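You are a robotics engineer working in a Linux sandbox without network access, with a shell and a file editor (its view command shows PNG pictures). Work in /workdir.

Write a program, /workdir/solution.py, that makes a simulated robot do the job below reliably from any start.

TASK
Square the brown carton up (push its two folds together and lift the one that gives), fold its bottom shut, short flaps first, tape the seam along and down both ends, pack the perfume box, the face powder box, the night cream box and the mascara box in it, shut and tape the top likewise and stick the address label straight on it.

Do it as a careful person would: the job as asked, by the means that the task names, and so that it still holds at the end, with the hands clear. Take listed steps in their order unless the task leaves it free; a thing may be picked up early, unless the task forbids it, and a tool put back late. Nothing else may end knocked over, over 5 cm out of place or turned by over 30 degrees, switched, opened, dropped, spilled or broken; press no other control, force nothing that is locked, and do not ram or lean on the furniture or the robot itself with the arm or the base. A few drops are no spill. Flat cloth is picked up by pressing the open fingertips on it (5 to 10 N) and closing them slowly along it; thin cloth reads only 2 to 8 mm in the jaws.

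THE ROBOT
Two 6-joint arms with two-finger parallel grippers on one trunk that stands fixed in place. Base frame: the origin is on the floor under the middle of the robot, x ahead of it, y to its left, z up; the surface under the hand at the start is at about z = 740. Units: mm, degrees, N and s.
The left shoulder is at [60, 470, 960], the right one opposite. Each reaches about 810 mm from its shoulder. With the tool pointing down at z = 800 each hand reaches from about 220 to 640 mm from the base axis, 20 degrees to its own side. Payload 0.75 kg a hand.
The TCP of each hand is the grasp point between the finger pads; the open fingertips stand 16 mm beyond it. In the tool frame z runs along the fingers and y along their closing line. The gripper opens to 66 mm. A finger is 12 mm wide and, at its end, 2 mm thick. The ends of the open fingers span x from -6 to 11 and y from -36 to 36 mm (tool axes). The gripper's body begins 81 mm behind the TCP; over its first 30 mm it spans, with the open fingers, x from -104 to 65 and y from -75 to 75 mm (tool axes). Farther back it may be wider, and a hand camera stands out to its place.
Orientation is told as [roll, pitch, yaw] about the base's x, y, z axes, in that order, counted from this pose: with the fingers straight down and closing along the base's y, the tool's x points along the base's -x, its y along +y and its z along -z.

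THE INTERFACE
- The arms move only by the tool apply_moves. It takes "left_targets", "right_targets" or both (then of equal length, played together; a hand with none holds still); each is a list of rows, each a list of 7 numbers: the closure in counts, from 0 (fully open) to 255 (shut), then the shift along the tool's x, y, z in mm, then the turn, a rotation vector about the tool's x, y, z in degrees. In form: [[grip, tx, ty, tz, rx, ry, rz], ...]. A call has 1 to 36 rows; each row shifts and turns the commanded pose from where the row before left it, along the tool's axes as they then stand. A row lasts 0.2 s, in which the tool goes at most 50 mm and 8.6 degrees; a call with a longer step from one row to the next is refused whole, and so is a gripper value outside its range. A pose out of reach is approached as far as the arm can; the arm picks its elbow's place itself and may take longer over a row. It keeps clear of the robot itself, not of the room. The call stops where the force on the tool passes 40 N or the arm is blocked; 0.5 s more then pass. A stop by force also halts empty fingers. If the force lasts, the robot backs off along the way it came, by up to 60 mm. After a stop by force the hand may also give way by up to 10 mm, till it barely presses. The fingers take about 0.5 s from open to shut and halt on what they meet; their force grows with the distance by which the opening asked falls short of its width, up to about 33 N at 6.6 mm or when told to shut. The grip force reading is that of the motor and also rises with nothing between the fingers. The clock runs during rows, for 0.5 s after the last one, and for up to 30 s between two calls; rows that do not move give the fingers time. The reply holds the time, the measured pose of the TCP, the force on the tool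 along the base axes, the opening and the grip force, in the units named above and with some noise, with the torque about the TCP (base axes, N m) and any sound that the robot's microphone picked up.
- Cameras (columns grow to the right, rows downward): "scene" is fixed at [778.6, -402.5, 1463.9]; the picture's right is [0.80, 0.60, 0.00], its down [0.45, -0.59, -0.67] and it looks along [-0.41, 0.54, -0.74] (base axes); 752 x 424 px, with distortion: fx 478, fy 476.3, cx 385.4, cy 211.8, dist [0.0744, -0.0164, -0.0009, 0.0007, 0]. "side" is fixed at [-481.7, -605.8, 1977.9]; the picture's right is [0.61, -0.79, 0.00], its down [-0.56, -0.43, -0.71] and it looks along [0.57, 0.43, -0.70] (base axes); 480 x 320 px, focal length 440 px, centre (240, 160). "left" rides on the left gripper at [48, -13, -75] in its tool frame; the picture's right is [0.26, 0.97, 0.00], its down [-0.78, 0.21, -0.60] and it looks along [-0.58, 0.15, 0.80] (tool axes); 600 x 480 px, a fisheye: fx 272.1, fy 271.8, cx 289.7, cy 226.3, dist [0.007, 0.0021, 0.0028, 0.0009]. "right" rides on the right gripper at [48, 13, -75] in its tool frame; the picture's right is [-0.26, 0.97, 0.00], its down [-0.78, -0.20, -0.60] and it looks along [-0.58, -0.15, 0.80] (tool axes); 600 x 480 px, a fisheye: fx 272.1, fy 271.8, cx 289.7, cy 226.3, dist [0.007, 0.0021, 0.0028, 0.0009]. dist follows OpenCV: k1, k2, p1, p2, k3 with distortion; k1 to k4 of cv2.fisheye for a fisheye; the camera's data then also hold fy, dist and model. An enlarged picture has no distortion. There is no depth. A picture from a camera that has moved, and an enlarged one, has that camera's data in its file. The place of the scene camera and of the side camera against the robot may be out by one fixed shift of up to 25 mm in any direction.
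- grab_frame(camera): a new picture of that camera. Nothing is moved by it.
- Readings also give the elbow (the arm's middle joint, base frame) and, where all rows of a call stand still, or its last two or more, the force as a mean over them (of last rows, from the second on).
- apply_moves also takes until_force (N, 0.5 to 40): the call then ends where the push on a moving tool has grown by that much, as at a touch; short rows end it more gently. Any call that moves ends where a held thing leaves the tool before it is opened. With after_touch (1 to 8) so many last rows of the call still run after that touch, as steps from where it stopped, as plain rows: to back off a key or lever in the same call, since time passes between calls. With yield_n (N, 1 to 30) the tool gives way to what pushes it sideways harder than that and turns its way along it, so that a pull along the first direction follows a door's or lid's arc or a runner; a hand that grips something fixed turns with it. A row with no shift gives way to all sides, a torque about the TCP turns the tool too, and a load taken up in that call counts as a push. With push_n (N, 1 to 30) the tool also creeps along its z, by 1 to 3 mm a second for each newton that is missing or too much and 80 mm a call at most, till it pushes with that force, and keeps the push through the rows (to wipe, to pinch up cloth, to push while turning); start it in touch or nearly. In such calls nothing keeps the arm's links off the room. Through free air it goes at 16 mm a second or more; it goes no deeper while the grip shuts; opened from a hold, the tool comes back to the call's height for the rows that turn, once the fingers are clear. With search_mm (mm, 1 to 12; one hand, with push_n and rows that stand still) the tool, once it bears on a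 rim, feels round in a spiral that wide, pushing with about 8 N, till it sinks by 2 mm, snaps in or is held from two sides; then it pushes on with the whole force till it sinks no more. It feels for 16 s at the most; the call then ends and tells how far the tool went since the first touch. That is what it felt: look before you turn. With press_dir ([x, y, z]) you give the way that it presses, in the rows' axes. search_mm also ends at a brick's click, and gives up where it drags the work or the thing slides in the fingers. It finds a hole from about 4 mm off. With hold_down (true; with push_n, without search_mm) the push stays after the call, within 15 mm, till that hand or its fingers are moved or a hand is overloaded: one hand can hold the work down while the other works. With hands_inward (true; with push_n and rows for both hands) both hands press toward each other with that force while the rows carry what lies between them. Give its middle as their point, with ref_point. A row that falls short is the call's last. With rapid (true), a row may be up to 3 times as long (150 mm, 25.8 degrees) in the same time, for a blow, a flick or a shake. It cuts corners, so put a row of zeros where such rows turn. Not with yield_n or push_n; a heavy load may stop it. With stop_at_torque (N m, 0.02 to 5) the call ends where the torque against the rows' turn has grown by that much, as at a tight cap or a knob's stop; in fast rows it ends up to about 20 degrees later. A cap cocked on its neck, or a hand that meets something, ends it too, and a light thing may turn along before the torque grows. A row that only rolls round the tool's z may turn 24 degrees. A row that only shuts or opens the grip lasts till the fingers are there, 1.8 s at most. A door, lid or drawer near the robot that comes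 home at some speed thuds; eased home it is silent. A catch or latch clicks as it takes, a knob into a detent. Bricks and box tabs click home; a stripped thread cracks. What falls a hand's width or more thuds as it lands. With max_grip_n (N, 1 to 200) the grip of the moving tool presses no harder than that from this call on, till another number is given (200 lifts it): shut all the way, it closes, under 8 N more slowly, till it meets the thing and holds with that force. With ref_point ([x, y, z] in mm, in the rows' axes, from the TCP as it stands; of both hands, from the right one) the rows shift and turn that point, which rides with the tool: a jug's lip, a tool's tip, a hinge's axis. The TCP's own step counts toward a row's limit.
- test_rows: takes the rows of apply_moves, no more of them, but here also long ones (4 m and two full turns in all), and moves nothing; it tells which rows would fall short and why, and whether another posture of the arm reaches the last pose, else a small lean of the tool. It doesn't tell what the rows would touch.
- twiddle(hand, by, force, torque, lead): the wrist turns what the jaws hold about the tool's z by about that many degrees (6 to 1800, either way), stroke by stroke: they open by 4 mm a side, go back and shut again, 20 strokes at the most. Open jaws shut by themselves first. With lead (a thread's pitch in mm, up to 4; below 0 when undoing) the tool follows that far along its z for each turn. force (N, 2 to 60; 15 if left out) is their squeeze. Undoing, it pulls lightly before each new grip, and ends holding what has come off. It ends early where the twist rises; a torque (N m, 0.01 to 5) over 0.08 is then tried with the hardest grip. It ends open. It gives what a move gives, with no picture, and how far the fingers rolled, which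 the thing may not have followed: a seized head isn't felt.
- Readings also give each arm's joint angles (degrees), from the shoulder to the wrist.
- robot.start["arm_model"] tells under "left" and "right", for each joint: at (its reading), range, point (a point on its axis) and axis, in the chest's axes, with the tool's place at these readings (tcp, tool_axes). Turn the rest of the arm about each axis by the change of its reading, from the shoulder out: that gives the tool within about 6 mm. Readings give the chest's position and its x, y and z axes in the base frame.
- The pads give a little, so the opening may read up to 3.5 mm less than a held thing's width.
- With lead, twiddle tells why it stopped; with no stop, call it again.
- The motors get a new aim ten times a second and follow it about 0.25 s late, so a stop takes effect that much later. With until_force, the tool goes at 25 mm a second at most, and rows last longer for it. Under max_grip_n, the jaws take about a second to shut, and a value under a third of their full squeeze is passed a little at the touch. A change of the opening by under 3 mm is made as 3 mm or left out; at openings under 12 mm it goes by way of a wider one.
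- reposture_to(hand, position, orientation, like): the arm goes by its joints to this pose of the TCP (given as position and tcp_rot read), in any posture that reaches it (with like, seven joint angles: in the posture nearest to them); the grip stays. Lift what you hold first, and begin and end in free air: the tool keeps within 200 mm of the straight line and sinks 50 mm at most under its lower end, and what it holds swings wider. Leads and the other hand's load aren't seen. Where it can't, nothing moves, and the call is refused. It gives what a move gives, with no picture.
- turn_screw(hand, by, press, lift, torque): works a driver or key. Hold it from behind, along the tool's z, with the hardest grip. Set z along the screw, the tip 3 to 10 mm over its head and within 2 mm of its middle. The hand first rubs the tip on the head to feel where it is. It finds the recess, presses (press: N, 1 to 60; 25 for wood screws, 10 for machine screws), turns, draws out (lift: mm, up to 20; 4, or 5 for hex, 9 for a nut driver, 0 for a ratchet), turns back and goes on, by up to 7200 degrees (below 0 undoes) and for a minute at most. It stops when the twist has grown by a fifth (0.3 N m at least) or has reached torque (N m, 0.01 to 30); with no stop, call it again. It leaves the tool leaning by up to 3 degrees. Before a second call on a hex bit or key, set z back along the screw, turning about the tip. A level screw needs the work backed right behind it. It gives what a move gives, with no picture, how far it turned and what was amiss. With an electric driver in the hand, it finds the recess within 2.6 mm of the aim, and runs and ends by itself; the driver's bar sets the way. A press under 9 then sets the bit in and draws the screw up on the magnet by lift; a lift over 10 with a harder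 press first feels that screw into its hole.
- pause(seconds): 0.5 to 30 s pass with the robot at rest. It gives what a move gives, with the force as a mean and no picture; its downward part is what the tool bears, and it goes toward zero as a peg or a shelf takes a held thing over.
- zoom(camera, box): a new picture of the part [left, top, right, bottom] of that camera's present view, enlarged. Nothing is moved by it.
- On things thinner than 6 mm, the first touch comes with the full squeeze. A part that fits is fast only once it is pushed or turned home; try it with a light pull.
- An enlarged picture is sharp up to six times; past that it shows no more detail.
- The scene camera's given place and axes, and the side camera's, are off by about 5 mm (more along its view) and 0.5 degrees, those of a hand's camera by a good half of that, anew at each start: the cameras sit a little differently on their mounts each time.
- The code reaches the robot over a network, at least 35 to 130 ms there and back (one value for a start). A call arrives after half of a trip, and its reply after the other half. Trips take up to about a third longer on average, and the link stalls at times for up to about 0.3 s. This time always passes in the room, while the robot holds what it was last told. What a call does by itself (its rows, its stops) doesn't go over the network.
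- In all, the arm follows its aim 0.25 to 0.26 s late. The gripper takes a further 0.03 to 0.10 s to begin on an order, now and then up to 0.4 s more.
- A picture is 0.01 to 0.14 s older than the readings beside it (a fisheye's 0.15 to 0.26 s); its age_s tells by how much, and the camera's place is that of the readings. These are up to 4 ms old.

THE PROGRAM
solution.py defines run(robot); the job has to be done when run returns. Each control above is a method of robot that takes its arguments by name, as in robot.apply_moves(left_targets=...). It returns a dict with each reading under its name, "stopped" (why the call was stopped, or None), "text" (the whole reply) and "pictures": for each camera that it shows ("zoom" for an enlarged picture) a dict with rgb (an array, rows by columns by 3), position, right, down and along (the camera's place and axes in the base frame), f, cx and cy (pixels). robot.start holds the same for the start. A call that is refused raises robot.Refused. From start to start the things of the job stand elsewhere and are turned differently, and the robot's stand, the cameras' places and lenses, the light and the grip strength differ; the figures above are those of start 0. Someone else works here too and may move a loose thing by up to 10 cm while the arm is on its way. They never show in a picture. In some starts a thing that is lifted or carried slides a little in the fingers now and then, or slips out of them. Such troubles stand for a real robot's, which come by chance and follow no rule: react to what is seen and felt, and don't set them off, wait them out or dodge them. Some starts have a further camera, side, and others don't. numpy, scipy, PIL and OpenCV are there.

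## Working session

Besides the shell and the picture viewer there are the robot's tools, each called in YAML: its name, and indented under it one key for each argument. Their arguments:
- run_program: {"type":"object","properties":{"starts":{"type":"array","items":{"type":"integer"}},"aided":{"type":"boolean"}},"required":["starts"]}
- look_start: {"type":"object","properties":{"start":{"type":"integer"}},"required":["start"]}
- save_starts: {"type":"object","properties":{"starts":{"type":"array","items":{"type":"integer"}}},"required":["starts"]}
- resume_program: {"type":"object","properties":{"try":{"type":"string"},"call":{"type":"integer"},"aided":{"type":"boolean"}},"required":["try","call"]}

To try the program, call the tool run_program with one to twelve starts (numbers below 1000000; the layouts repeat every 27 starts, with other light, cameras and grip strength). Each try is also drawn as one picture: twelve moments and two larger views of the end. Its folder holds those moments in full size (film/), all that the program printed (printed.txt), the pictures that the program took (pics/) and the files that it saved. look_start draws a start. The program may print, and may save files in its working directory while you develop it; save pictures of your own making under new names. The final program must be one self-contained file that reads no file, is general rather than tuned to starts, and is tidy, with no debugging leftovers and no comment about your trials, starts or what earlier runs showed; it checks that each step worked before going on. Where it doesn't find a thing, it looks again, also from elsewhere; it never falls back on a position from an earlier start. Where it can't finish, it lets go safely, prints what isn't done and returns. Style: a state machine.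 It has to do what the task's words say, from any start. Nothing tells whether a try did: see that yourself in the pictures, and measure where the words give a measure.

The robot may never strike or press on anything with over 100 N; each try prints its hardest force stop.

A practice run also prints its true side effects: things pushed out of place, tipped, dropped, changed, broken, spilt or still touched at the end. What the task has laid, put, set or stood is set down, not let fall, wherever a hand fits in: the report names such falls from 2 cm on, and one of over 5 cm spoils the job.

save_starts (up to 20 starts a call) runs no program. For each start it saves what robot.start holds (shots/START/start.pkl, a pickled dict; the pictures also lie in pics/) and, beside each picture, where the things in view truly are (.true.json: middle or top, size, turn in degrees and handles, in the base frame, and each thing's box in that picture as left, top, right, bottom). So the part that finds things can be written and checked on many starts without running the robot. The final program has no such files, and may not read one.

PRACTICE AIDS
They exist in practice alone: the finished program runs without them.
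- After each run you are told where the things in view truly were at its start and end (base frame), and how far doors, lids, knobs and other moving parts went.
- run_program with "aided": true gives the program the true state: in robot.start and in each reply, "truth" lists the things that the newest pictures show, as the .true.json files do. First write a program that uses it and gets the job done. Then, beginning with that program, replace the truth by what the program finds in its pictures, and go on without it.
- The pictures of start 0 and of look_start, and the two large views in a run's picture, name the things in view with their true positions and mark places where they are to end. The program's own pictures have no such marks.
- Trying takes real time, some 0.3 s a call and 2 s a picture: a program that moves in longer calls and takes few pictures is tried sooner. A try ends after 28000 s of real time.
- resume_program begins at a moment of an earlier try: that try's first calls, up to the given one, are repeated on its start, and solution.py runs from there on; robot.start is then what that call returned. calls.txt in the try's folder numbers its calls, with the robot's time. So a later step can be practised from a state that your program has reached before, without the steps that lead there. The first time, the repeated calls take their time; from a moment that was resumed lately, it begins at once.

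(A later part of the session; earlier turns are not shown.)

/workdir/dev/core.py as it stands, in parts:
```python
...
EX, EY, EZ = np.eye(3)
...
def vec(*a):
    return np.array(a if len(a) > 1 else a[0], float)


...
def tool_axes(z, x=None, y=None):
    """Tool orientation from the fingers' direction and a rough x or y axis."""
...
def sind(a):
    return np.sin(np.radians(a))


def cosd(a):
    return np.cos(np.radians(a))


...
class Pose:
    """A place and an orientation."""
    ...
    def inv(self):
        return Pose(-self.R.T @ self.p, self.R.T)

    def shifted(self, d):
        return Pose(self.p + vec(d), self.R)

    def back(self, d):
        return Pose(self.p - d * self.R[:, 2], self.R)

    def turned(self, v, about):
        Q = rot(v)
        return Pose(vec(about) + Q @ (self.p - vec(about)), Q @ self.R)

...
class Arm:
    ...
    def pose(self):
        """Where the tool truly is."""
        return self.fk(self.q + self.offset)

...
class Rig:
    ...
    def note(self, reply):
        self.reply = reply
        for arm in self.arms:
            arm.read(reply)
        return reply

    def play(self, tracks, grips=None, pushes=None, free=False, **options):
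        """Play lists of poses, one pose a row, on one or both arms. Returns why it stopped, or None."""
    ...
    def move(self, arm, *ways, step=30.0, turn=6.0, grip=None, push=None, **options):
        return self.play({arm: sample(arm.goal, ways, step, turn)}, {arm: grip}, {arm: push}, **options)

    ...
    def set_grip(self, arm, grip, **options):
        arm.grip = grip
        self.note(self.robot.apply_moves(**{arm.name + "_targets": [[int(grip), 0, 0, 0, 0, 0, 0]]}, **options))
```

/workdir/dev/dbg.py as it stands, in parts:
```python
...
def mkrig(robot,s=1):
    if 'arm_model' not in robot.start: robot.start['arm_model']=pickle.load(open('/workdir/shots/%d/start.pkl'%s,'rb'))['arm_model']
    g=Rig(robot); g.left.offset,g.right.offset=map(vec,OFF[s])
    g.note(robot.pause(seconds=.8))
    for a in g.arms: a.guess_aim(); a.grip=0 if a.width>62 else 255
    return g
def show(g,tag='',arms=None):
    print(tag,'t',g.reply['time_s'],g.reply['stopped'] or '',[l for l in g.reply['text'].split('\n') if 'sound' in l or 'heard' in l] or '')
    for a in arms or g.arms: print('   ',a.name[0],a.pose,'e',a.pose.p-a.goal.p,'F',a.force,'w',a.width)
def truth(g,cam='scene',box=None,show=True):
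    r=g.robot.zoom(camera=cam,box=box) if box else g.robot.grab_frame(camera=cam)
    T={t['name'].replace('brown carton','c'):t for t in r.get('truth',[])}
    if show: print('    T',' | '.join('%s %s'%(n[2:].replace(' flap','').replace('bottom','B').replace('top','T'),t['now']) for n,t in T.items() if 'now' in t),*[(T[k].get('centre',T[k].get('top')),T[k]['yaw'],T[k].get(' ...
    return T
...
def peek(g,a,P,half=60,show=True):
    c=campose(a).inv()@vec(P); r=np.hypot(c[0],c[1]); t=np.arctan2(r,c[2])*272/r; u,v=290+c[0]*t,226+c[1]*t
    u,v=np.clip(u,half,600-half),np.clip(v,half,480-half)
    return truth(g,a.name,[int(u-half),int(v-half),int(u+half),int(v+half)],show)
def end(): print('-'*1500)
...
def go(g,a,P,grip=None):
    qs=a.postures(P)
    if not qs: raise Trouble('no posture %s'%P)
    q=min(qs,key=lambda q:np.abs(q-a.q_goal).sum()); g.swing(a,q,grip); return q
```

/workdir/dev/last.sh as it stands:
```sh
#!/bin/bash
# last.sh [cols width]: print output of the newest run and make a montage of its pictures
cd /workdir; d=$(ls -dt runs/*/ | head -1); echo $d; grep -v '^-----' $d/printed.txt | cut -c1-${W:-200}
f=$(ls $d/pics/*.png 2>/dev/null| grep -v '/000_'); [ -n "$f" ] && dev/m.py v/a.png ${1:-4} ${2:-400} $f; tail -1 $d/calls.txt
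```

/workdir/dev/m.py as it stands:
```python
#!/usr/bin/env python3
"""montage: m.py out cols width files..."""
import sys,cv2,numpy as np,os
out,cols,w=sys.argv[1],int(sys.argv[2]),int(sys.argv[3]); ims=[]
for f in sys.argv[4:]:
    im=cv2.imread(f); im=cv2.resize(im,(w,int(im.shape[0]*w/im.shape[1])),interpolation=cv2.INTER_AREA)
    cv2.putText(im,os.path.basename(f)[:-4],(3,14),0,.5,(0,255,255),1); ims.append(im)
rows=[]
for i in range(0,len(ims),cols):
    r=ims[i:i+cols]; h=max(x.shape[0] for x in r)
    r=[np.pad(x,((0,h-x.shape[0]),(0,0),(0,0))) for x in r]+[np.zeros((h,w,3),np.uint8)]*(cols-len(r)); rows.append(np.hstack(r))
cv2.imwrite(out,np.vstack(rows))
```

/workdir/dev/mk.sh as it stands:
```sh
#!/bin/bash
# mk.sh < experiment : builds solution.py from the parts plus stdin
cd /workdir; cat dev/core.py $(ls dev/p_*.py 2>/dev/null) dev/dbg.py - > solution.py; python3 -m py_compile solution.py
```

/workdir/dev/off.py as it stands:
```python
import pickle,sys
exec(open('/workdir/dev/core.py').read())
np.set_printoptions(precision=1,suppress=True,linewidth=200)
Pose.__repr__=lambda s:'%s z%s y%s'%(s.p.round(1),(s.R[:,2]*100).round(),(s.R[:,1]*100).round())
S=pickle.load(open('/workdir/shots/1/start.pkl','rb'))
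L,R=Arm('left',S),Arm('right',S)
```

View /workdir/v/a.png

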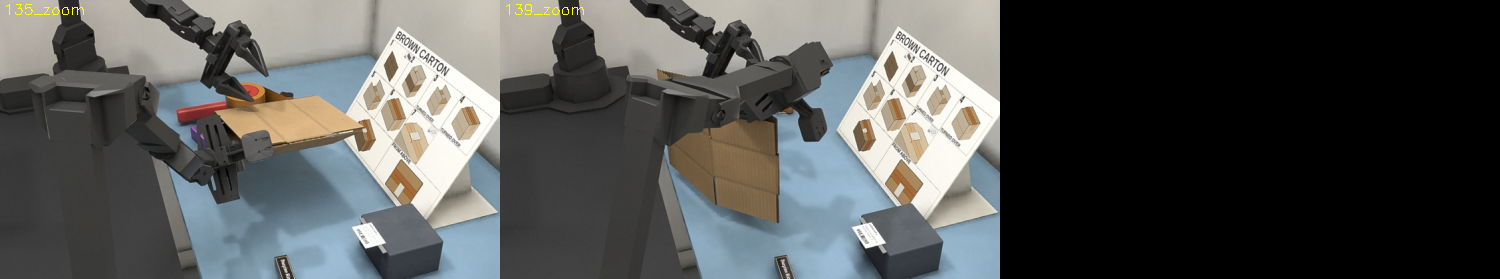

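```bash
cd /workdir && dev/mk.sh <<'E'
def run(robot):
    g=mkrig(robot); L,R=g.arms
    out=[]
    def snap(a):
        r=robot.grab_frame(camera=a.name); out.append((r['pictures'][a.name],a.pose.p,a.pose.R)); return r
    H=vec(331,392,769)
    for P in (Pose((500,420,870),tool_axes((.25,0,-1),x=(-1,0,0))),Pose((560,300,850),tool_axes((.1,.8,-1),x=(0,-1,0))),Pose((600,440,840),tool_axes((-.1,0,-1),x=(1,0,0)))):
        try: print(go(g,L,P)); snap(L); peek(g,L,(540,380,770),80,0)
        except Trouble as e: print(e)
    pickle.dump(out,open('gun.pkl','wb'))
    G=Pose(H+(30,0,-7),tool_axes((sind(20),0,-cosd(20)),x=(-1,0,0)))
    print(go(g,L,G.back(100))); g.move(L,G.back(50),free=True); snap(L)
    g.move(L,G,step=10); show(g,'at',[L]); g.set_grip(L,255); show(g,'grip',[L]); 
    box=[200,80,440,250]
    L.load=(0.3,vec(-75,10,30))
    g.move(L,G.shifted((0,0,80)),step=8); g.note(robot.pause(seconds=2)); show(g,'lift',[L]); print(L.moment); T=truth(g,'scene',box,0); print(T.get('red tape gun')); snap(L)
    end()
E
```

```text
(no output)
```

run_program:
  starts: [1]
  aided: true

```text
start 1: the program ran to its end; ended at 24 s after 16 calls; force stops 0; side effects: pc gun is still touched; picture: runs/025_start1/film.png
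truly, at the start (base frame, mm): perfume box middle [323.0, 280.0, 757.0], turned 13.0 degrees; brown carton inside top [355.0, 105.0, 813.0], turned -90.0 degrees; face powder box middle [459.0, -317.0, 752.0], turned -10.0 degrees; night cream box middle [473.0, 291.0, 758.0], turned 164.0 degrees; mascara box middle [359.0, -225.0, 751.0], turned 175.0 degrees; address label middle [513.0, -240.0, 815.0], turned -90.0 degrees; brown carton left bottom flap middle [318.0, 135.0, 748.0], turned to 0.0 degrees (shut 90.0, open 0.0); brown carton front bottom flap middle [314.0, 105.0, 742.0], turned to 0.0 degrees (shut 90.0, open 0.0); brown carton left wall middle [395.0, 135.0, 748.0], turned to 2.0 degrees (shut 90.0, open 0.0); brown carton back bottom flap middle [314.0, -35.0, 751.0], turned to 0.0 degrees (shut 90.0, open 0.0); brown carton right bottom flap middle [318.0, -65.0, 744.0], turned to -0.0 degrees (shut 90.0, open 0.0); brown carton left top flap middle [472.0, 135.0, 748.0], turned to 0.0 degrees (shut 90.0, open 0.0); brown carton front top flap middle [476.0, 105.0, 742.0], turned to 0.0 degrees (shut 90.0, open 0.0); brown carton back wall middle [395.0, -35.0, 751.0], turned to 178.0 degrees (shut 90.0, open 0.0); brown carton right wall middle [395.0, -65.0, 744.0], turned to 2.0 degrees (shut 90.0, open 0.0); brown carton back top flap middle [476.0, -35.0, 751.0], turned to 0.0 degrees (shut 90.0, open 0.0)
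truly, at the end (base frame, mm): brown carton middle [395.0, 105.0, 742.0], turned -90.0 degrees; perfume box middle [323.0, 280.0, 757.0], turned 13.0 degrees; brown carton inside top [355.0, 105.0, 813.0], turned -90.0 degrees; face powder box middle [459.0, -317.0, 752.0], turned -10.0 degrees; night cream box middle [473.0, 291.0, 758.0], turned 164.0 degrees; mascara box middle [359.0, -225.0, 751.0], turned 175.0 degrees; address label middle [513.0, -240.0, 815.0], turned -90.0 degrees; red tape gun middle [424.0, 411.0, 832.0], turned 0.0 degrees; brown carton left wall middle [395.0, 135.0, 748.0], turned to 2.0 degrees (shut 90.0, open 0.0); brown carton left bottom flap middle [318.0, 135.0, 748.0], turned to 0.0 degrees (shut 90.0, open 0.0); brown carton left top flap middle [472.0, 135.0, 748.0], turned to 0.0 degrees (shut 90.0, open 0.0); brown carton front bottom flap middle [314.0, 105.0, 742.0], turned to 0.0 degrees (shut 90.0, open 0.0); brown carton back bottom flap middle [314.0, -35.0, 751.0], turned to 0.0 degrees (shut 90.0, open 0.0); brown carton right bottom flap middle [318.0, -65.0, 744.0], turned to -0.0 degrees (shut 90.0, open 0.0); brown carton front top flap middle [476.0, 105.0, 742.0], turned to 0.0 degrees (shut 90.0, open 0.0); brown carton back wall middle [395.0, -35.0, 751.0], turned to 178.0 degrees (shut 90.0, open 0.0)
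truly, parts that move: brown carton left bottom flap turns from 90 (shut) to 0 (open) degrees: 0 at the start, 0 to 0 on the way, 0 at the end; brown carton front bottom flap turns from 90 (shut) to 0 (open) degrees: 0 at the start, 0 to 0 on the way, 0 at the end; brown carton left wall turns from 90 (shut) to 0 (open) degrees: 2 at the start, 2 to 2 on the way, 2 at the end; brown carton back bottom flap turns from 90 (shut) to 0 (open) degrees: 0 at the start, 0 to 0 on the way, 0 at the end; brown carton right bottom flap turns from 90 (shut) to 0 (open) degrees: -0 at the start, -0 to -0 on the way, -0 at the end; brown carton left top flap turns from 90 (shut) to 0 (open) degrees: 0 at the start, 0 to 0 on the way, 0 at the end; brown carton front top flap turns from 90 (shut) to 0 (open) degrees: 0 at the start, 0 to 0 on the way, 0 at the end; brown carton back wall turns from 90 (shut) to 0 (open) degrees: 178 at the start, 178 to 178 on the way, 178 at the end
[  7.3  16.9 106.6  -2.6  42.6   9. ]
[ 31.3  54.1  51.8 -35.   92.  127.7]
no posture [600. 440. 840.] z[ -10.    0. -100.] y[   0. -100.   -0.]
[ 21.4  -9.2 146.9 -17.5  24.6  36.2]
at t 17.7  
    l [360.9 392.9 762.1] z[ 34.   0. -94.] y[ -0. 100.   0.] e [-0.1  0.9  0.1] F [-2.7 -1.   2.1] w 66.1
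grip t 18.9  
    l [362.2 392.3 762.3] z[ 34.   0. -94.] y[ -0. 100.  -0.] e [1.2 0.3 0.3] F [-1.7  0.4  2.4] w 21.6
lift t 24.1  
    l [360.2 393.1 842. ] z[ 34.   0. -94.] y[ -0. 100.  -0.] e [-0.8  1.1 -0. ] F [ 0.8 -0.1 -8.4] w 21.6
[-0.1  0.3 -0. ]
{'name': 'red tape gun', 'centre': [424.0, 411.0, 832.0], 'size': [307.0, 125.0, 58.0], 'yaw': 0.0, 'tilt': 15, 'foot_top_z': [763.0, 901.0], 'handles': [[333.0, 394.0, 857.0]]}
------------------------------------------------------------------------------------------------------------------------------------------------------------------------------------------------------------------------------------------------------------------------------------------------------------------------------------------------------------------------------------------------------------------------------------------------------------------------------------------------------------------------------------------------------------------------------------------------------------------------------------------------------------------------------------------------------------------------------------------------------------------------------------------------------------------------------------------------------------------------------------------------------------------------------------------------------------------------------------------------------------------------------------------------------------------------------------------------------------------------------------------------------------------------------------------------------------------------------------------------------------------------------------------------------------------------------------------------------------------------------------------------------------------------------------------------------------------------------------------------------------------------------------------------------------
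```

```bash
cd /workdir && W=400 dev/last.sh 3 600 | tail -n 18
```

```text
runs/025_start1/
[  7.3  16.9 106.6  -2.6  42.6   9. ]
[ 31.3  54.1  51.8 -35.   92.  127.7]
no posture [600. 440. 840.] z[ -10.    0. -100.] y[   0. -100.   -0.]
[ 21.4  -9.2 146.9 -17.5  24.6  36.2]
at t 17.7  
    l [360.9 392.9 762.1] z[ 34.   0. -94.] y[ -0. 100.   0.] e [-0.1  0.9  0.1] F [-2.7 -1.   2.1] w 66.1
grip t 18.9  
    l [362.2 392.3 762.3] z[ 34.   0. -94.] y[ -0. 100.  -0.] e [1.2 0.3 0.3] F [-1.7  0.4  2.4] w 21.6
lift t 24.1  
    l [360.2 393.1 842. ] z[ 34.   0. -94.] y[ -0. 100.  -0.] e [-0.8  1.1 -0. ] F [ 0.8 -0.1 -8.4] w 21.6
[-0.1  0.3 -0. ]
{'name': 'red tape gun', 'centre': [424.0, 411.0, 832.0], 'size': [307.0, 125.0, 58.0], 'yaw': 0.0, 'tilt': 15, 'foot_top_z': [763.0, 901.0], 'handles': [[333.0, 394.0, 857.0]]}
16 24.3 s grab_frame
```

View /workdir/v/a.png

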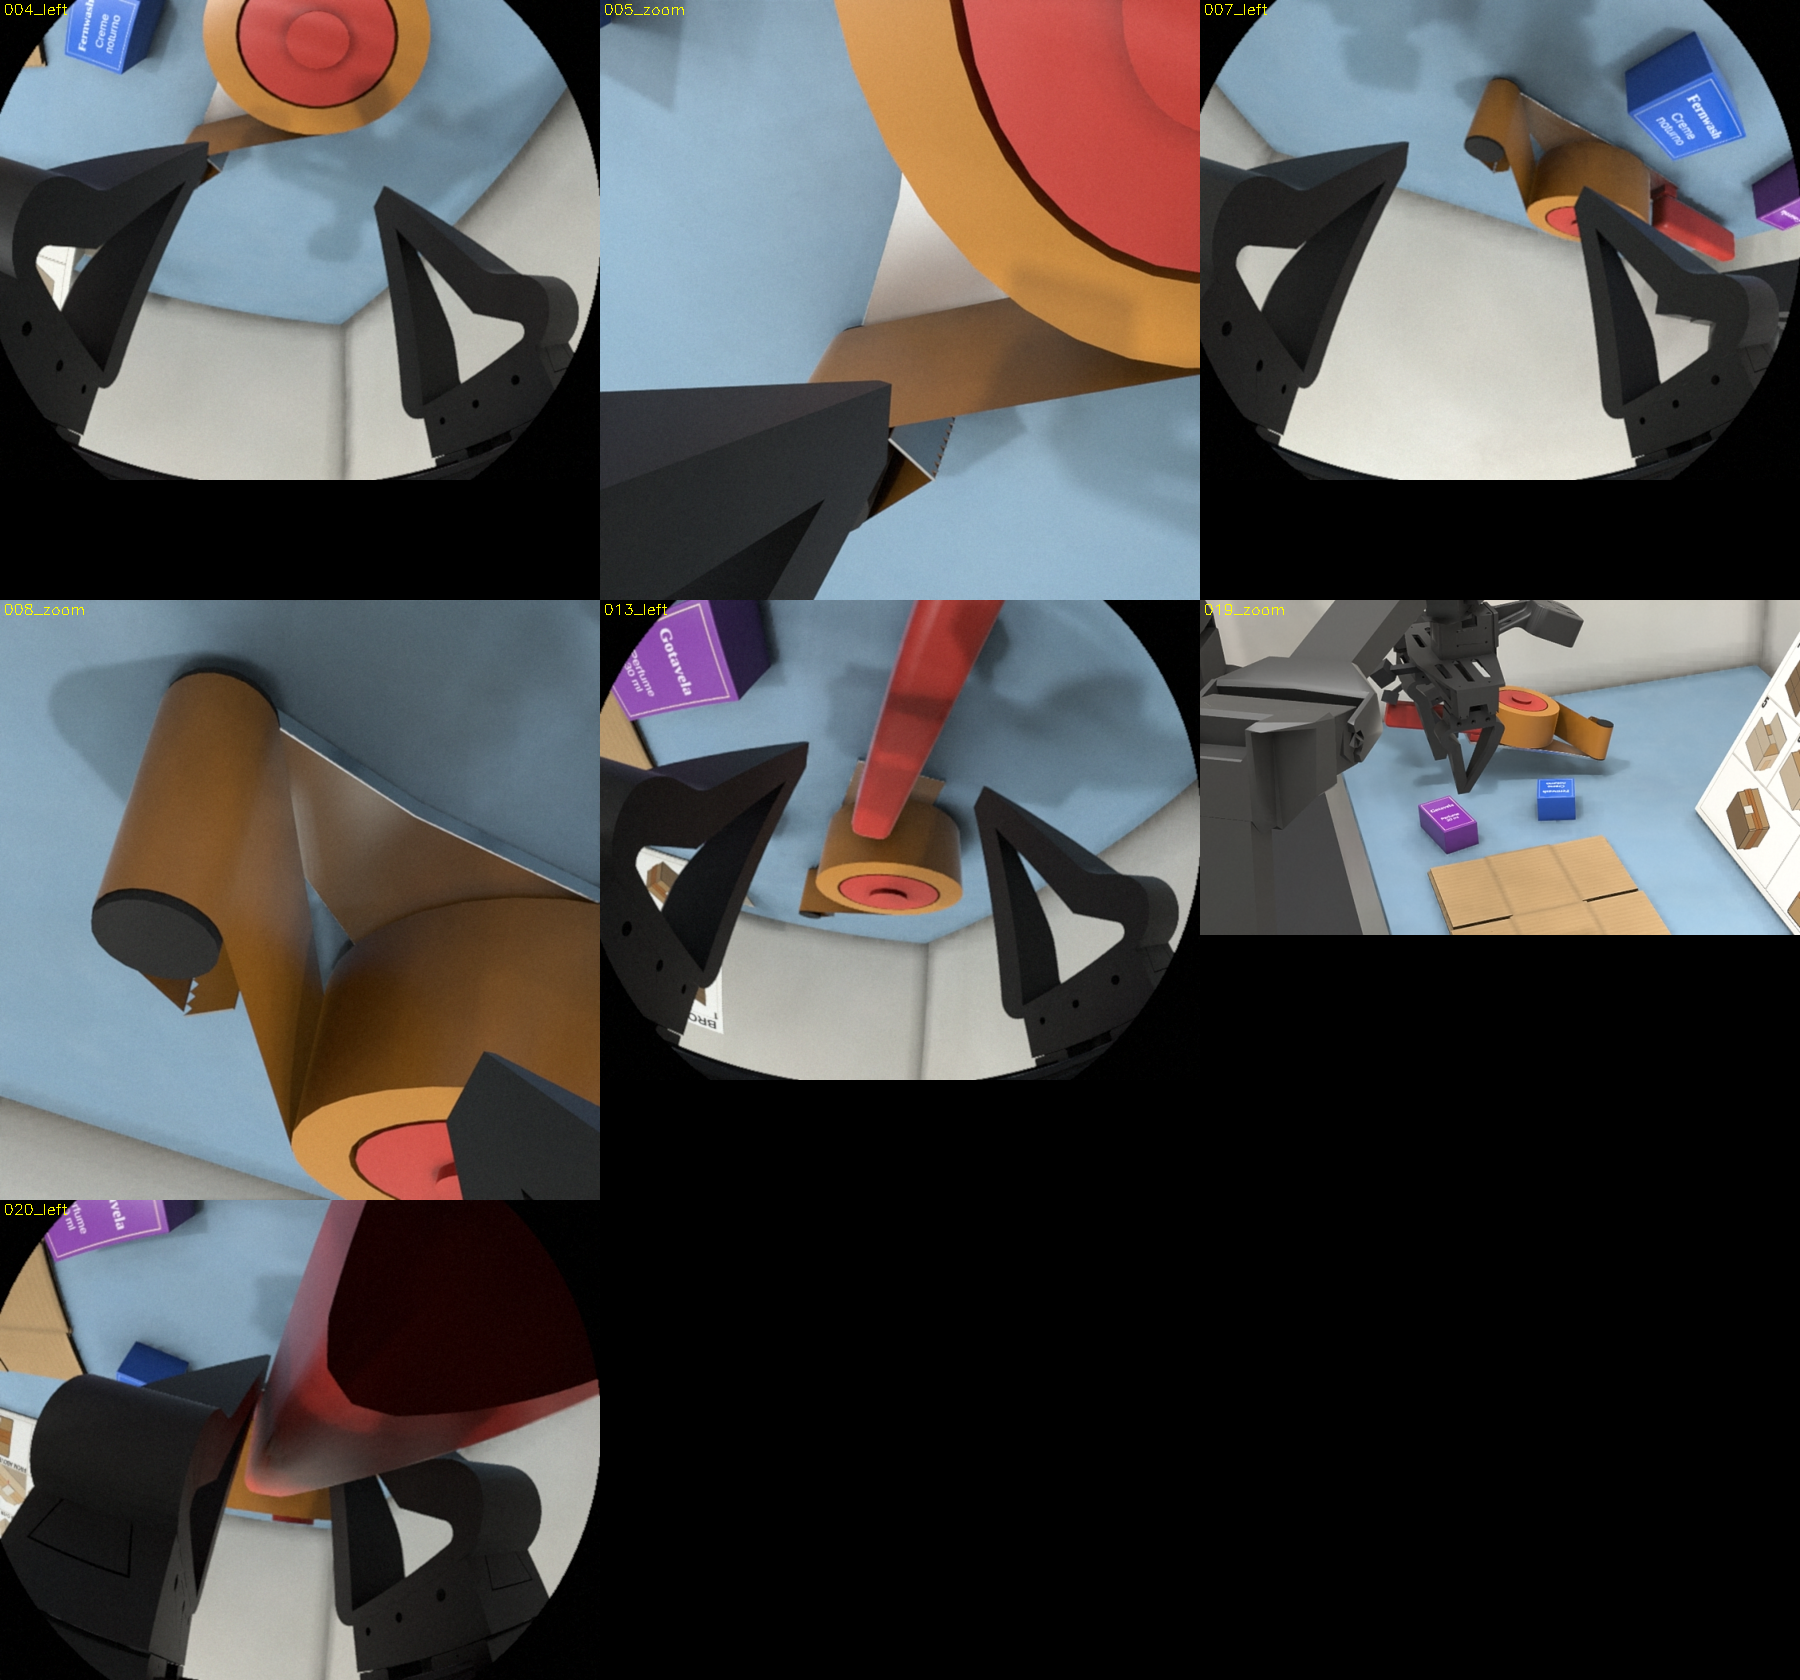

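```bash
cd /workdir
sed -n 1,60p dev/lib0.py; ls runs/004_start0/pics runs/005_start0/pics | head -60
```

```text
import numpy as np, cv2, time
from scipy.spatial.transform import Rotation as Rot
np.set_printoptions(precision=1,suppress=True,linewidth=200)
R0=np.diag([-1.,1,-1])
def A(*a): return np.array(a if len(a)>1 else a[0],float)
def unit(v): v=A(v); return v/np.linalg.norm(v)
def rpy(r,p,y): return Rot.from_euler('xyz',[r,p,y],degrees=True).as_matrix()@R0
def torpy(R): return Rot.from_matrix(R@R0.T).as_euler('xyz',degrees=True)
def rv(v): return Rot.from_rotvec(A(v),degrees=True).as_matrix()
def torv(R): return Rot.from_matrix(R).as_rotvec(degrees=True)
def frame(z,x=None,y=None):
    z=unit(z)
    if x is not None:
        x=A(x); x=unit(x-z*(x@z)); y=np.cross(z,x)
    else:
        y=A(y); y=unit(y-z*(y@z)); x=np.cross(y,z)
    return np.stack([x,y,z],1)
class Bot:
    def __init__(s,robot):
        s.r=robot; s.last=robot.start; s.grip={h:(0 if robot.start[h+'_width']>60 else 255) for h in('left','right')}
        s.cmd={h:s.pose(h) for h in('left','right')}
    def pose(s,h): return A(s.last[h+'_position']),rpy(*s.last[h+'_tcp_rot'])
    def upd(s,r):
        s.last={**s.last,**r}; return r
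    def show(s,tag=''):
        l=s.last
        print(tag,'t',l['time_s'],'stop',l['stopped'])
        for h in('left','right'): print('  ',h[0],l[h+'_position'],l[h+'_tcp_rot'],'F',l[h+'_contact_force'],'w',l[h+'_width'],l[h+'_grasp_force'],'q',l[h+'_joint angles'])
def project(pic,P):
    P=np.atleast_2d(A(P))-A(pic['position'])
    x,y,z=P@A(pic['right']),P@A(pic['down']),P@A(pic['along'])
    f,fy=pic['f'],pic.get('fy',pic['f']); m=pic.get('model')
    if m=='fisheye':
        r=np.hypot(x,y); t=np.arctan2(r,z); k=pic['dist']
        td=t*(1+k[0]*t**2+k[1]*t**4+k[2]*t**6+k[3]*t**8); s=td/np.maximum(r,1e-9); a,b=x*s,y*s
    else:
        a,b=x/z,y/z
        if m=='radial':
            k1,k2,p1,p2,k3=pic['dist']; r2=a*a+b*b; g=1+k1*r2+k2*r2**2+k3*r2**3
            a,b=a*g+2*p1*a*b+p2*(r2+2*a*a),b*g+p1*(r2+2*b*b)+2*p2*a*b
    return np.stack([a*f+pic['cx'],b*fy+pic['cy']],1)
def rays(pic,uv):
    uv=np.atleast_2d(A(uv)); f,fy=pic['f'],pic.get('fy',pic['f']); m=pic.get('model')
    a,b=(uv[:,0]-pic['cx'])/f,(uv[:,1]-pic['cy'])/fy
    if m=='fisheye':
        td=np.hypot(a,b); t=td.copy(); k=pic['dist']
        for _ in range(10): t=td/(1+k[0]*t**2+k[1]*t**4+k[2]*t**6+k[3]*t**8)
        s=np.sin(t)/np.maximum(td,1e-9); d=np.stack([a*s,b*s,np.cos(t)],1)
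    else:
        if m=='radial':
            k1,k2,p1,p2,k3=pic['dist']; a0,b0=a,b
            for _ in range(10):
                r2=a*a+b*b; g=1+k1*r2+k2*r2**2+k3*r2**3
                a,b=(a0-2*p1*a*b-p2*(r2+2*a*a))/g,(b0-p1*(r2+2*b*b)-2*p2*a*b)/g
        d=np.stack([a,b,np.ones_like(a)],1); d/=np.linalg.norm(d,axis=1,keepdims=True)
    return d@np.stack([A(pic['right']),A(pic['down']),A(pic['along'])])
def onplane(pic,uv,z):
    d=rays(pic,uv); o=A(pic['position']); return o+d*((z-o[2])/d[:,2])[:,None]
class Kin:
    def __init__(s,m,chest):
runs/004_start0/pics:
000_left.json
000_left.png
000_right.json
000_right.png
000_scene.json
000_scene.png
000_side.json
000_side.png
019_left.json
019_left.png
022_left.json
022_left.png
023_zoom.json
023_zoom.png
025_left.json
025_left.png
026_zoom.json
026_zoom.png

runs/005_start0/pics:
000_left.json
000_left.png
000_right.json
000_right.png
000_scene.json
000_scene.png
000_side.json
000_side.png
005_left.json
005_left.png
006_zoom.json
006_zoom.png
010_left.json
010_left.png
011_zoom.json
011_zoom.png
014_left.json
014_left.png
015_zoom.json
015_zoom.png
019_left.json
019_left.png
020_zoom.json
020_zoom.png
024_left.json
024_left.png
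025_zoom.json
025_zoom.png
```

```bash
cd /workdir && cat > dev/p_1cam.py <<'E'


# ---------------------------------------------------------------- cameras

class View:
    """A picture with its lens and the place it was taken from."""

    def __init__(self, picture):
        self.rgb = picture["rgb"]
        u, _, vt = np.linalg.svd(vec([picture[k] for k in ("right", "down", "along")]).T)
        self.pose = Pose(picture["position"], u @ vt)
        self.f = vec(picture["f"], picture.get("fy", picture["f"]))
        self.centre = vec(picture["cx"], picture["cy"])
        self.fisheye = picture.get("model") == "fisheye"
        self.dist = vec(list(picture.get("dist", ())) + [0] * 5)[:5]

    def bend(self, t):
        k, s = self.dist, t * t
        return 1 + s * (k[0] + s * (k[1] + s * (k[2] + s * k[3])))

    def warp(self, a, b):
        k1, k2, p1, p2, k3 = self.dist
        s = np.minimum(a * a + b * b, 2.0)
        return 1 + s * (k1 + s * (k2 + s * k3)), 2 * p1 * a * b + p2 * (s + 2 * a * a), p1 * (s + 2 * b * b) + 2 * p2 * a * b

    def project(self, points, pose=None):
        x, y, z = np.moveaxis((pose or self.pose).inv() @ points, -1, 0)
        if self.fisheye:
            r = np.hypot(x, y) + 1e-9
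            t = np.arctan2(r, z)
            scale = t * self.bend(t) / r
            a, b = x * scale, y * scale
        else:
            a, b = x / np.maximum(z, 1e-3), y / np.maximum(z, 1e-3)
            gain, da, db = self.warp(a, b)
            a, b = a * gain + da, b * gain + db
        return np.stack([a, b], -1) * self.f + self.centre

    def rays(self, pixels):
        a0, b0 = np.moveaxis((vec(pixels) - self.centre) / self.f, -1, 0)
        if self.fisheye:
            t = r = np.hypot(a0, b0) + 1e-9
            for _ in range(5):
                t = r / self.bend(t)
            d = np.stack([a0 * np.sin(t) / r, b0 * np.sin(t) / r, np.cos(t)], -1)
        else:
            a, b = a0, b0
            for _ in range(6):
                gain, da, db = self.warp(a, b)
                a, b = (a0 - da) / gain, (b0 - db) / gain
            d = np.stack([a, b, np.ones_like(a)], -1)
        return (d / np.linalg.norm(d, axis=-1, keepdims=True)) @ self.pose.R.T

    def on_level(self, pixels, z):
        d = self.rays(pixels)
        return self.pose.p + d * ((z - self.pose.p[2]) / d[..., 2:])

    def pick(self, image, pixels):
        """The image's values at these pixels."""
        p = np.asarray(pixels, np.float32)
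        grid = p.reshape(-1, p.shape[-2] if p.ndim > 1 else 1, 2)
        return cv2.remap(image, grid, None, cv2.INTER_LINEAR).reshape(p.shape[:-1] + image.shape[2:])
E
echo "import glob
for f in sorted(glob.glob('/workdir/dev/p_*.py')): exec(open(f).read())" >> dev/off.py
cat >> dev/dbg.py <<'E'
def snap(g,a,box=None):
    r=g.robot.zoom(camera=a.name,box=box) if box else g.robot.grab_frame(camera=a.name)
    v=View(r['pictures']['zoom' if box else a.name]); v.pose=a.pose@(a.reading.inv()@v.pose); return v
def ortho(v,F,u0,u1,v0,v1,S=4,name=None,step=10):
    u,w=np.meshgrid(np.arange(u0*S,u1*S)/S,np.arange(v1*S,v0*S,-1)/S)
    im=v.pick(v.rgb,v.project(F@np.stack([u,w,0*u],-1))).copy()
    for a in range(u0,u1,step): cv2.line(im,((a-u0)*S,0),((a-u0)*S,9999 if a%(2*step)==0 else 8),(0,255,255),1); cv2.putText(im,str(a),((a-u0)*S,18),0,.35,(255,255,255))
    for a in range(v0,v1,step): cv2.line(im,(0,(v1-a)*S),(9999 if a%(2*step)==0 else 8,(v1-a)*S),(0,255,255),1); cv2.putText(im,str(a),(8,(v1-a)*S),0,.35,(255,255,255))
    if name: cv2.imwrite(name,im[...,::-1])
    return im
E
dev/mk.sh <<'E'
def run(robot):
    g=mkrig(robot); L,R=g.arms
    H=vec(331,392,769); ims=[]
    for c,u0,u1,z in (((232,-20),190,270,27),((60,0),-70,190,17)):
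        # camera straight above
        Rm=tool_axes((sind(30),0,-cosd(30)),x=(-1,0,0)); P=Pose(H+(c[0],c[1],220),Rm)@Pose((-48,13,75))
        go(g,L,P); g.move(L,P,free=True); v=snap(g,L); uv=v.project(H+(c[0],c[1],z)); print(uv,v.pose.p-H)
        if z==27:
            v=snap(g,L,[int(uv[0]-70),int(uv[1]-70),int(uv[0]+70),int(uv[1]+70)]); ortho(v,Pose(H+(0,0,z)),180,270,-60,40,8,'o1.png')
        else: ortho(v,Pose(H+(0,0,z)),-70,260,-60,100,4,'o2.png')
    G=Pose(H+(48,0,-7),tool_axes((sind(20),0,-cosd(20)),x=(-1,0,0)))
    go(g,L,G.back(100)); g.move(L,G.back(50),free=True)
    g.move(L,G,step=10); g.set_grip(L,255); show(g,'grip',[L])
    hold=Pose(H).inv()@G; box=[200,40,480,250]
    N=H+(240,-33,-29)
    def gun(s,r=None,d=(0,0,0)): return Pose(H).turned(EX*(45*s if r is None else r),N).turned(EY*45*s,N).shifted(d)
    L.load=(0.15,hold.inv()@vec(130,10,0))
    g.play({L:[gun(s,d=(-20*s,0,0))@hold for s in np.linspace(0,1,16)[1:]]}); T=truth(g,'scene',box,0); print(T.get('red tape gun'),gun(1,d=(-20,0,0)).p,L.q)
    L.load=(0.3,L.load[1])
    g.play({L:[gun(1,45+45*s,d=(-20,0,80*s))@hold for s in np.linspace(0,1,12)[1:]]}); T=truth(g,'scene',box,0); print(T.get('red tape gun'),gun(1,90,d=(-20,0,80))@vec(93,18,0),gun(1,90,d=(-20,0,80)).p,L.q)
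    show(g,'up',[L]); snap(g,L)
    end()
E
```

```text
(no output)
```

run_program:
  starts: [1]
  aided: true

```text
start 1: the program crashed; ended at 6 s after 5 calls; force stops 0; side effects: none; picture: runs/026_start1/film.png
truly, at the start (base frame, mm): perfume box middle [323.0, 280.0, 757.0], turned 13.0 degrees; brown carton inside top [355.0, 105.0, 813.0], turned -90.0 degrees; face powder box middle [459.0, -317.0, 752.0], turned -10.0 degrees; night cream box middle [473.0, 291.0, 758.0], turned 164.0 degrees; mascara box middle [359.0, -225.0, 751.0], turned 175.0 degrees; address label middle [513.0, -240.0, 815.0], turned -90.0 degrees; brown carton left bottom flap middle [318.0, 135.0, 748.0], turned to 0.0 degrees (shut 90.0, open 0.0); brown carton front bottom flap middle [314.0, 105.0, 742.0], turned to 0.0 degrees (shut 90.0, open 0.0); brown carton left wall middle [395.0, 135.0, 748.0], turned to 2.0 degrees (shut 90.0, open 0.0); brown carton back bottom flap middle [314.0, -35.0, 751.0], turned to 0.0 degrees (shut 90.0, open 0.0); brown carton right bottom flap middle [318.0, -65.0, 744.0], turned to -0.0 degrees (shut 90.0, open 0.0); brown carton left top flap middle [472.0, 135.0, 748.0], turned to 0.0 degrees (shut 90.0, open 0.0); brown carton front top flap middle [476.0, 105.0, 742.0], turned to 0.0 degrees (shut 90.0, open 0.0); brown carton back wall middle [395.0, -35.0, 751.0], turned to 178.0 degrees (shut 90.0, open 0.0); brown carton right wall middle [395.0, -65.0, 744.0], turned to 2.0 degrees (shut 90.0, open 0.0); brown carton back top flap middle [476.0, -35.0, 751.0], turned to 0.0 degrees (shut 90.0, open 0.0)
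truly, at the end (base frame, mm): perfume box middle [323.0, 280.0, 757.0], turned 13.0 degrees; brown carton inside top [355.0, 105.0, 813.0], turned -90.0 degrees; face powder box middle [459.0, -317.0, 752.0], turned -10.0 degrees; night cream box middle [473.0, 291.0, 758.0], turned 164.0 degrees; mascara box middle [359.0, -225.0, 751.0], turned 175.0 degrees; address label middle [513.0, -240.0, 815.0], turned -90.0 degrees; red tape gun middle [424.0, 410.0, 769.0], turned 0.0 degrees; brown carton back bottom flap middle [314.0, -35.0, 751.0], turned to 0.0 degrees (shut 90.0, open 0.0); brown carton right bottom flap middle [318.0, -65.0, 744.0], turned to -0.0 degrees (shut 90.0, open 0.0); brown carton back wall middle [395.0, -35.0, 751.0], turned to 178.0 degrees (shut 90.0, open 0.0); brown carton right wall middle [395.0, -65.0, 744.0], turned to 2.0 degrees (shut 90.0, open 0.0); brown carton left top flap middle [472.0, 135.0, 748.0], turned to 0.0 degrees (shut 90.0, open 0.0); brown carton right top flap middle [472.0, -65.0, 744.0], turned to -0.0 degrees (shut 90.0, open 0.0); brown carton back top flap middle [476.0, -35.0, 751.0], turned to 0.0 degrees (shut 90.0, open 0.0); brown carton front bottom flap middle [314.0, 105.0, 742.0], turned to 0.0 degrees (shut 90.0, open 0.0); brown carton front top flap middle [476.0, 105.0, 742.0], turned to 0.0 degrees (shut 90.0, open 0.0)
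truly, parts that move: brown carton left bottom flap turns from 90 (shut) to 0 (open) degrees: 0 at the start, 0 to 0 on the way, 0 at the end; brown carton front bottom flap turns from 90 (shut) to 0 (open) degrees: 0 at the start, 0 to 0 on the way, 0 at the end; brown carton left wall turns from 90 (shut) to 0 (open) degrees: 2 at the start, 2 to 2 on the way, 2 at the end; brown carton back bottom flap turns from 90 (shut) to 0 (open) degrees: 0 at the start, 0 to 0 on the way, 0 at the end; brown carton right bottom flap turns from 90 (shut) to 0 (open) degrees: -0 at the start, -0 to -0 on the way, -0 at the end; brown carton left top flap turns from 90 (shut) to 0 (open) degrees: 0 at the start, 0 to 0 on the way, 0 at the end; brown carton front top flap turns from 90 (shut) to 0 (open) degrees: 0 at the start, 0 to 0 on the way, 0 at the end; brown carton back wall turns from 90 (shut) to 0 (open) degrees: 178 at the start, 178 to 178 on the way, 178 at the end
[330.6 -92.2] [232.4 -18.2 217.7]
Traceback (most recent call last):
  File "solution.py", line 429, in run
    v=snap(g,L,[int(uv[0]-70),int(uv[1]-70),int(uv[0]+70),int(uv[1]+70)]); ortho(v,Pose(H+(0,0,z)),180,270,-60,40,8,'o1.png')
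  File "solution.py", line 412, in snap
    r=g.robot.zoom(camera=a.name,box=box) if box else g.robot.grab_frame(camera=a.name)
      ~~~~~~~~~~~~^^^^^^^^^^^^^^^^^^^^^^^
Refused: -162 is not a number from 0 to 480
```

```bash
cd /workdir && W=400 dev/last.sh 3 600 | tail -n 18; d=$(ls -dt runs/*/ | head -1); dev/m.py v/a.png 3 600 $d/o1.png $d/o2.png $(ls $d/pics/*.png | tail -3)
```

```text
[330.6 -92.2] [232.4 -18.2 217.7]
Traceback (most recent call last):
  File "solution.py", line 429, in run
    v=snap(g,L,[int(uv[0]-70),int(uv[1]-70),int(uv[0]+70),int(uv[1]+70)]); ortho(v,Pose(H+(0,0,z)),180,270,-60,40,8,'o1.png')
  File "solution.py", line 412, in snap
    r=g.robot.zoom(camera=a.name,box=box) if box else g.robot.grab_frame(camera=a.name)
      ~~~~~~~~~~~~^^^^^^^^^^^^^^^^^^^^^^^
Refused: -162 is not a number from 0 to 480
4 5.9 s grab_frame[ WARN:0@0.005] global loadsave.cpp:275 findDecoder imread_('runs/026_start1//o1.png'): can't open/read file: check file path/integrity
Traceback (most recent call last):
  File "/workdir/dev/m.py", line 6, in <module>
    im=cv2.imread(f); im=cv2.resize(im,(w,int(im.shape[0]*w/im.shape[1])),interpolation=cv2.INTER_AREA)
                                              ^^^^^^^^
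AttributeError: 'NoneType' object has no attribute 'shape'
```

View /workdir/v/a.png

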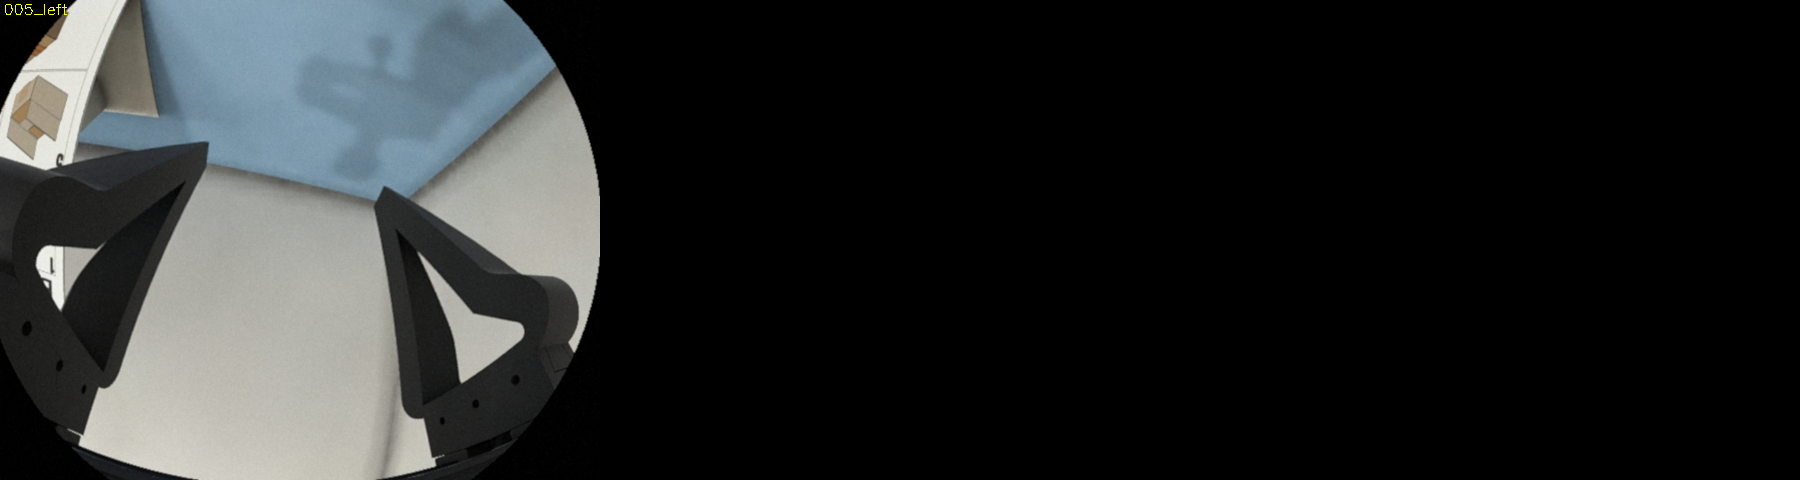

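```bash
cd /workdir && sed -i 's/Rm=tool_axes((sind(30),0,-cosd(30)),x=(-1,0,0)); P=Pose(H+(c\[0\],c\[1\],220),Rm)/Rm=tool_axes((-sind(10),0,-cosd(10)),x=(-1,0,0)); P=Pose(H+(c[0],c[1],220),Rm)/; s/(((232,-20),190,270,27),((60,0),-70,190,17))/(((232,-20),190,270,27),((20,0),-70,190,17))/' solution.py && grep -n "Rm=tool" solution.py
```

```text
426:        Rm=tool_axes((-sind(10),0,-cosd(10)),x=(-1,0,0)); P=Pose(H+(c[0],c[1],220),Rm)@Pose((-48,13,75))
```

run_program:
  starts: [1]
  aided: true

```text
start 1: the program ran to its end; ended at 22 s after 17 calls; force stops 0; side effects: pc gun is still touched; picture: runs/027_start1/film.png
truly, at the start (base frame, mm): perfume box middle [323.0, 280.0, 757.0], turned 13.0 degrees; brown carton inside top [355.0, 105.0, 813.0], turned -90.0 degrees; face powder box middle [459.0, -317.0, 752.0], turned -10.0 degrees; night cream box middle [473.0, 291.0, 758.0], turned 164.0 degrees; mascara box middle [359.0, -225.0, 751.0], turned 175.0 degrees; address label middle [513.0, -240.0, 815.0], turned -90.0 degrees; brown carton left bottom flap middle [318.0, 135.0, 748.0], turned to 0.0 degrees (shut 90.0, open 0.0); brown carton front bottom flap middle [314.0, 105.0, 742.0], turned to 0.0 degrees (shut 90.0, open 0.0); brown carton left wall middle [395.0, 135.0, 748.0], turned to 2.0 degrees (shut 90.0, open 0.0); brown carton back bottom flap middle [314.0, -35.0, 751.0], turned to 0.0 degrees (shut 90.0, open 0.0); brown carton right bottom flap middle [318.0, -65.0, 744.0], turned to -0.0 degrees (shut 90.0, open 0.0); brown carton left top flap middle [472.0, 135.0, 748.0], turned to 0.0 degrees (shut 90.0, open 0.0); brown carton front top flap middle [476.0, 105.0, 742.0], turned to 0.0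 degrees (shut 90.0, open 0.0); brown carton back wall middle [395.0, -35.0, 751.0], turned to 178.0 degrees (shut 90.0, open 0.0); brown carton right wall middle [395.0, -65.0, 744.0], turned to 2.0 degrees (shut 90.0, open 0.0); brown carton back top flap middle [476.0, -35.0, 751.0], turned to 0.0 degrees (shut 90.0, open 0.0)
truly, at the end (base frame, mm): perfume box middle [323.0, 280.0, 757.0], turned 13.0 degrees; brown carton inside top [355.0, 105.0, 813.0], turned -90.0 degrees; face powder box middle [459.0, -317.0, 752.0], turned -10.0 degrees; night cream box middle [473.0, 291.0, 758.0], turned 164.0 degrees; mascara box middle [359.0, -225.0, 751.0], turned 175.0 degrees; address label middle [513.0, -240.0, 815.0], turned -90.0 degrees; red tape gun middle [480.0, 330.0, 949.0], turned 3.0 degrees; brown carton left top flap middle [472.0, 135.0, 748.0], turned to 0.0 degrees (shut 90.0, open 0.0); brown carton left wall middle [395.0, 135.0, 748.0], turned to 2.0 degrees (shut 90.0, open 0.0); brown carton back bottom flap middle [314.0, -35.0, 751.0], turned to 0.0 degrees (shut 90.0, open 0.0); brown carton right bottom flap middle [318.0, -65.0, 744.0], turned to -0.0 degrees (shut 90.0, open 0.0); brown carton left bottom flap middle [318.0, 135.0, 748.0], turned to 0.0 degrees (shut 90.0, open 0.0); brown carton front top flap middle [476.0, 105.0, 742.0], turned to 0.0 degrees (shut 90.0, open 0.0); brown carton back wall middle [395.0, -35.0, 751.0], turned to 178.0 degrees (shut 90.0, open 0.0); brown carton right wall middle [395.0, -65.0, 744.0], turned to 2.0 degrees (shut 90.0, open 0.0); brown carton front bottom flap middle [314.0, 105.0, 742.0], turned to 0.0 degrees (shut 90.0, open 0.0)
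truly, parts that move: brown carton left bottom flap turns from 90 (shut) to 0 (open) degrees: 0 at the start, 0 to 0 on the way, 0 at the end; brown carton front bottom flap turns from 90 (shut) to 0 (open) degrees: 0 at the start, 0 to 0 on the way, 0 at the end; brown carton left wall turns from 90 (shut) to 0 (open) degrees: 2 at the start, 2 to 2 on the way, 2 at the end; brown carton back bottom flap turns from 90 (shut) to 0 (open) degrees: 0 at the start, 0 to 0 on the way, 0 at the end; brown carton right bottom flap turns from 90 (shut) to 0 (open) degrees: -0 at the start, -0 to -0 on the way, -0 at the end; brown carton left top flap turns from 90 (shut) to 0 (open) degrees: 0 at the start, 0 to 0 on the way, 0 at the end; brown carton front top flap turns from 90 (shut) to 0 (open) degrees: 0 at the start, 0 to 0 on the way, 0 at the end; brown carton back wall turns from 90 (shut) to 0 (open) degrees: 178 at the start, 178 to 178 on the way, 178 at the end
[274.5  98.5] [231.2 -18.3 218.8]
[275.   99.2] [ 17.9   1.3 217.2]
grip t 15.5  
    l [381.3 392.9 761.2] z[ 34.  -0. -94.] y[  0. 100.  -0.] e [ 2.3  0.9 -0.8] F [-2.5  0.5  2.6] w 21.8
{'name': 'red tape gun', 'centre': [487.0, 373.0, 883.0], 'size': [307.0, 125.0, 58.0], 'yaw': -2.0, 'tilt': 58, 'foot_top_z': [729.0, 1036.0], 'handles': [[412.0, 362.0, 940.0]]} [412.3 361.8 940.7] [ 27.6  34.2  81.2 -26.6  99.6   1.6]
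{'name': 'red tape gun', 'centre': [480.0, 330.0, 949.0], 'size': [307.0, 125.0, 58.0], 'yaw': 2.0, 'tilt': 91, 'foot_top_z': [793.0, 1105.0], 'handles': [[404.0, 327.0, 1007.0]]} [483.1 330.  960. ] [ 404.6  330.  1013. ] [ 43.2  31.8  90.8 -59.3 106.6 -10.1]
up t 22.2  
    l [438.1 336.9 972.5] z[ 23.  94. -25.] y[73.  0. 68.] e [-0.5 -0.1 -6.6] F [ 4.7 -4.4 -7.3] w 21.8
------------------------------------------------------------------------------------------------------------------------------------------------------------------------------------------------------------------------------------------------------------------------------------------------------------------------------------------------------------------------------------------------------------------------------------------------------------------------------------------------------------------------------------------------------------------------------------------------------------------------------------------------------------------------------------------------------------------------------------------------------------------------------------------------------------------------------------------------------------------------------------------------------------------------------------------------------------------------------------------------------------------------------------------------------------------------------------------------------------------------------------------------------------------------------------------------------------------------------------------------------------------------------------------------------------------------------------------------------------------------------------------------------------------------------------------------------------------------------------------------------------------------------------------------------------
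```

```bash
cd /workdir && W=400 dev/last.sh 3 600 | tail -n 12; d=$(ls -dt runs/*/ | head -1); dev/m.py v/a.png 3 600 $d/o1.png $d/o2.png $(ls $d/pics/*.png | tail -3)
```

```text
runs/027_start1/
[274.5  98.5] [231.2 -18.3 218.8]
[275.   99.2] [ 17.9   1.3 217.2]
grip t 15.5  
    l [381.3 392.9 761.2] z[ 34.  -0. -94.] y[  0. 100.  -0.] e [ 2.3  0.9 -0.8] F [-2.5  0.5  2.6] w 21.8
{'name': 'red tape gun', 'centre': [487.0, 373.0, 883.0], 'size': [307.0, 125.0, 58.0], 'yaw': -2.0, 'tilt': 58, 'foot_top_z': [729.0, 1036.0], 'handles': [[412.0, 362.0, 940.0]]} [412.3 361.8 940.7] [ 27.6  34.2  81.2 -26.6  99.6   1.6]
{'name': 'red tape gun', 'centre': [480.0, 330.0, 949.0], 'size': [307.0, 125.0, 58.0], 'yaw': 2.0, 'tilt': 91, 'foot_top_z': [793.0, 1105.0], 'handles': [[404.0, 327.0, 1007.0]]} [483.1 330.  960. ] [ 404.6  330.  1013. ] [ 43.2  31.8  90.8 -59.3 106.6 -10.1]
up t 22.2  
    l [438.1 336.9 972.5] z[ 23.  94. -25.] y[73.  0. 68.] e [-0.5 -0.1 -6.6] F [ 4.7 -4.4 -7.3] w 21.8
17 22.4 s grab_frame
```

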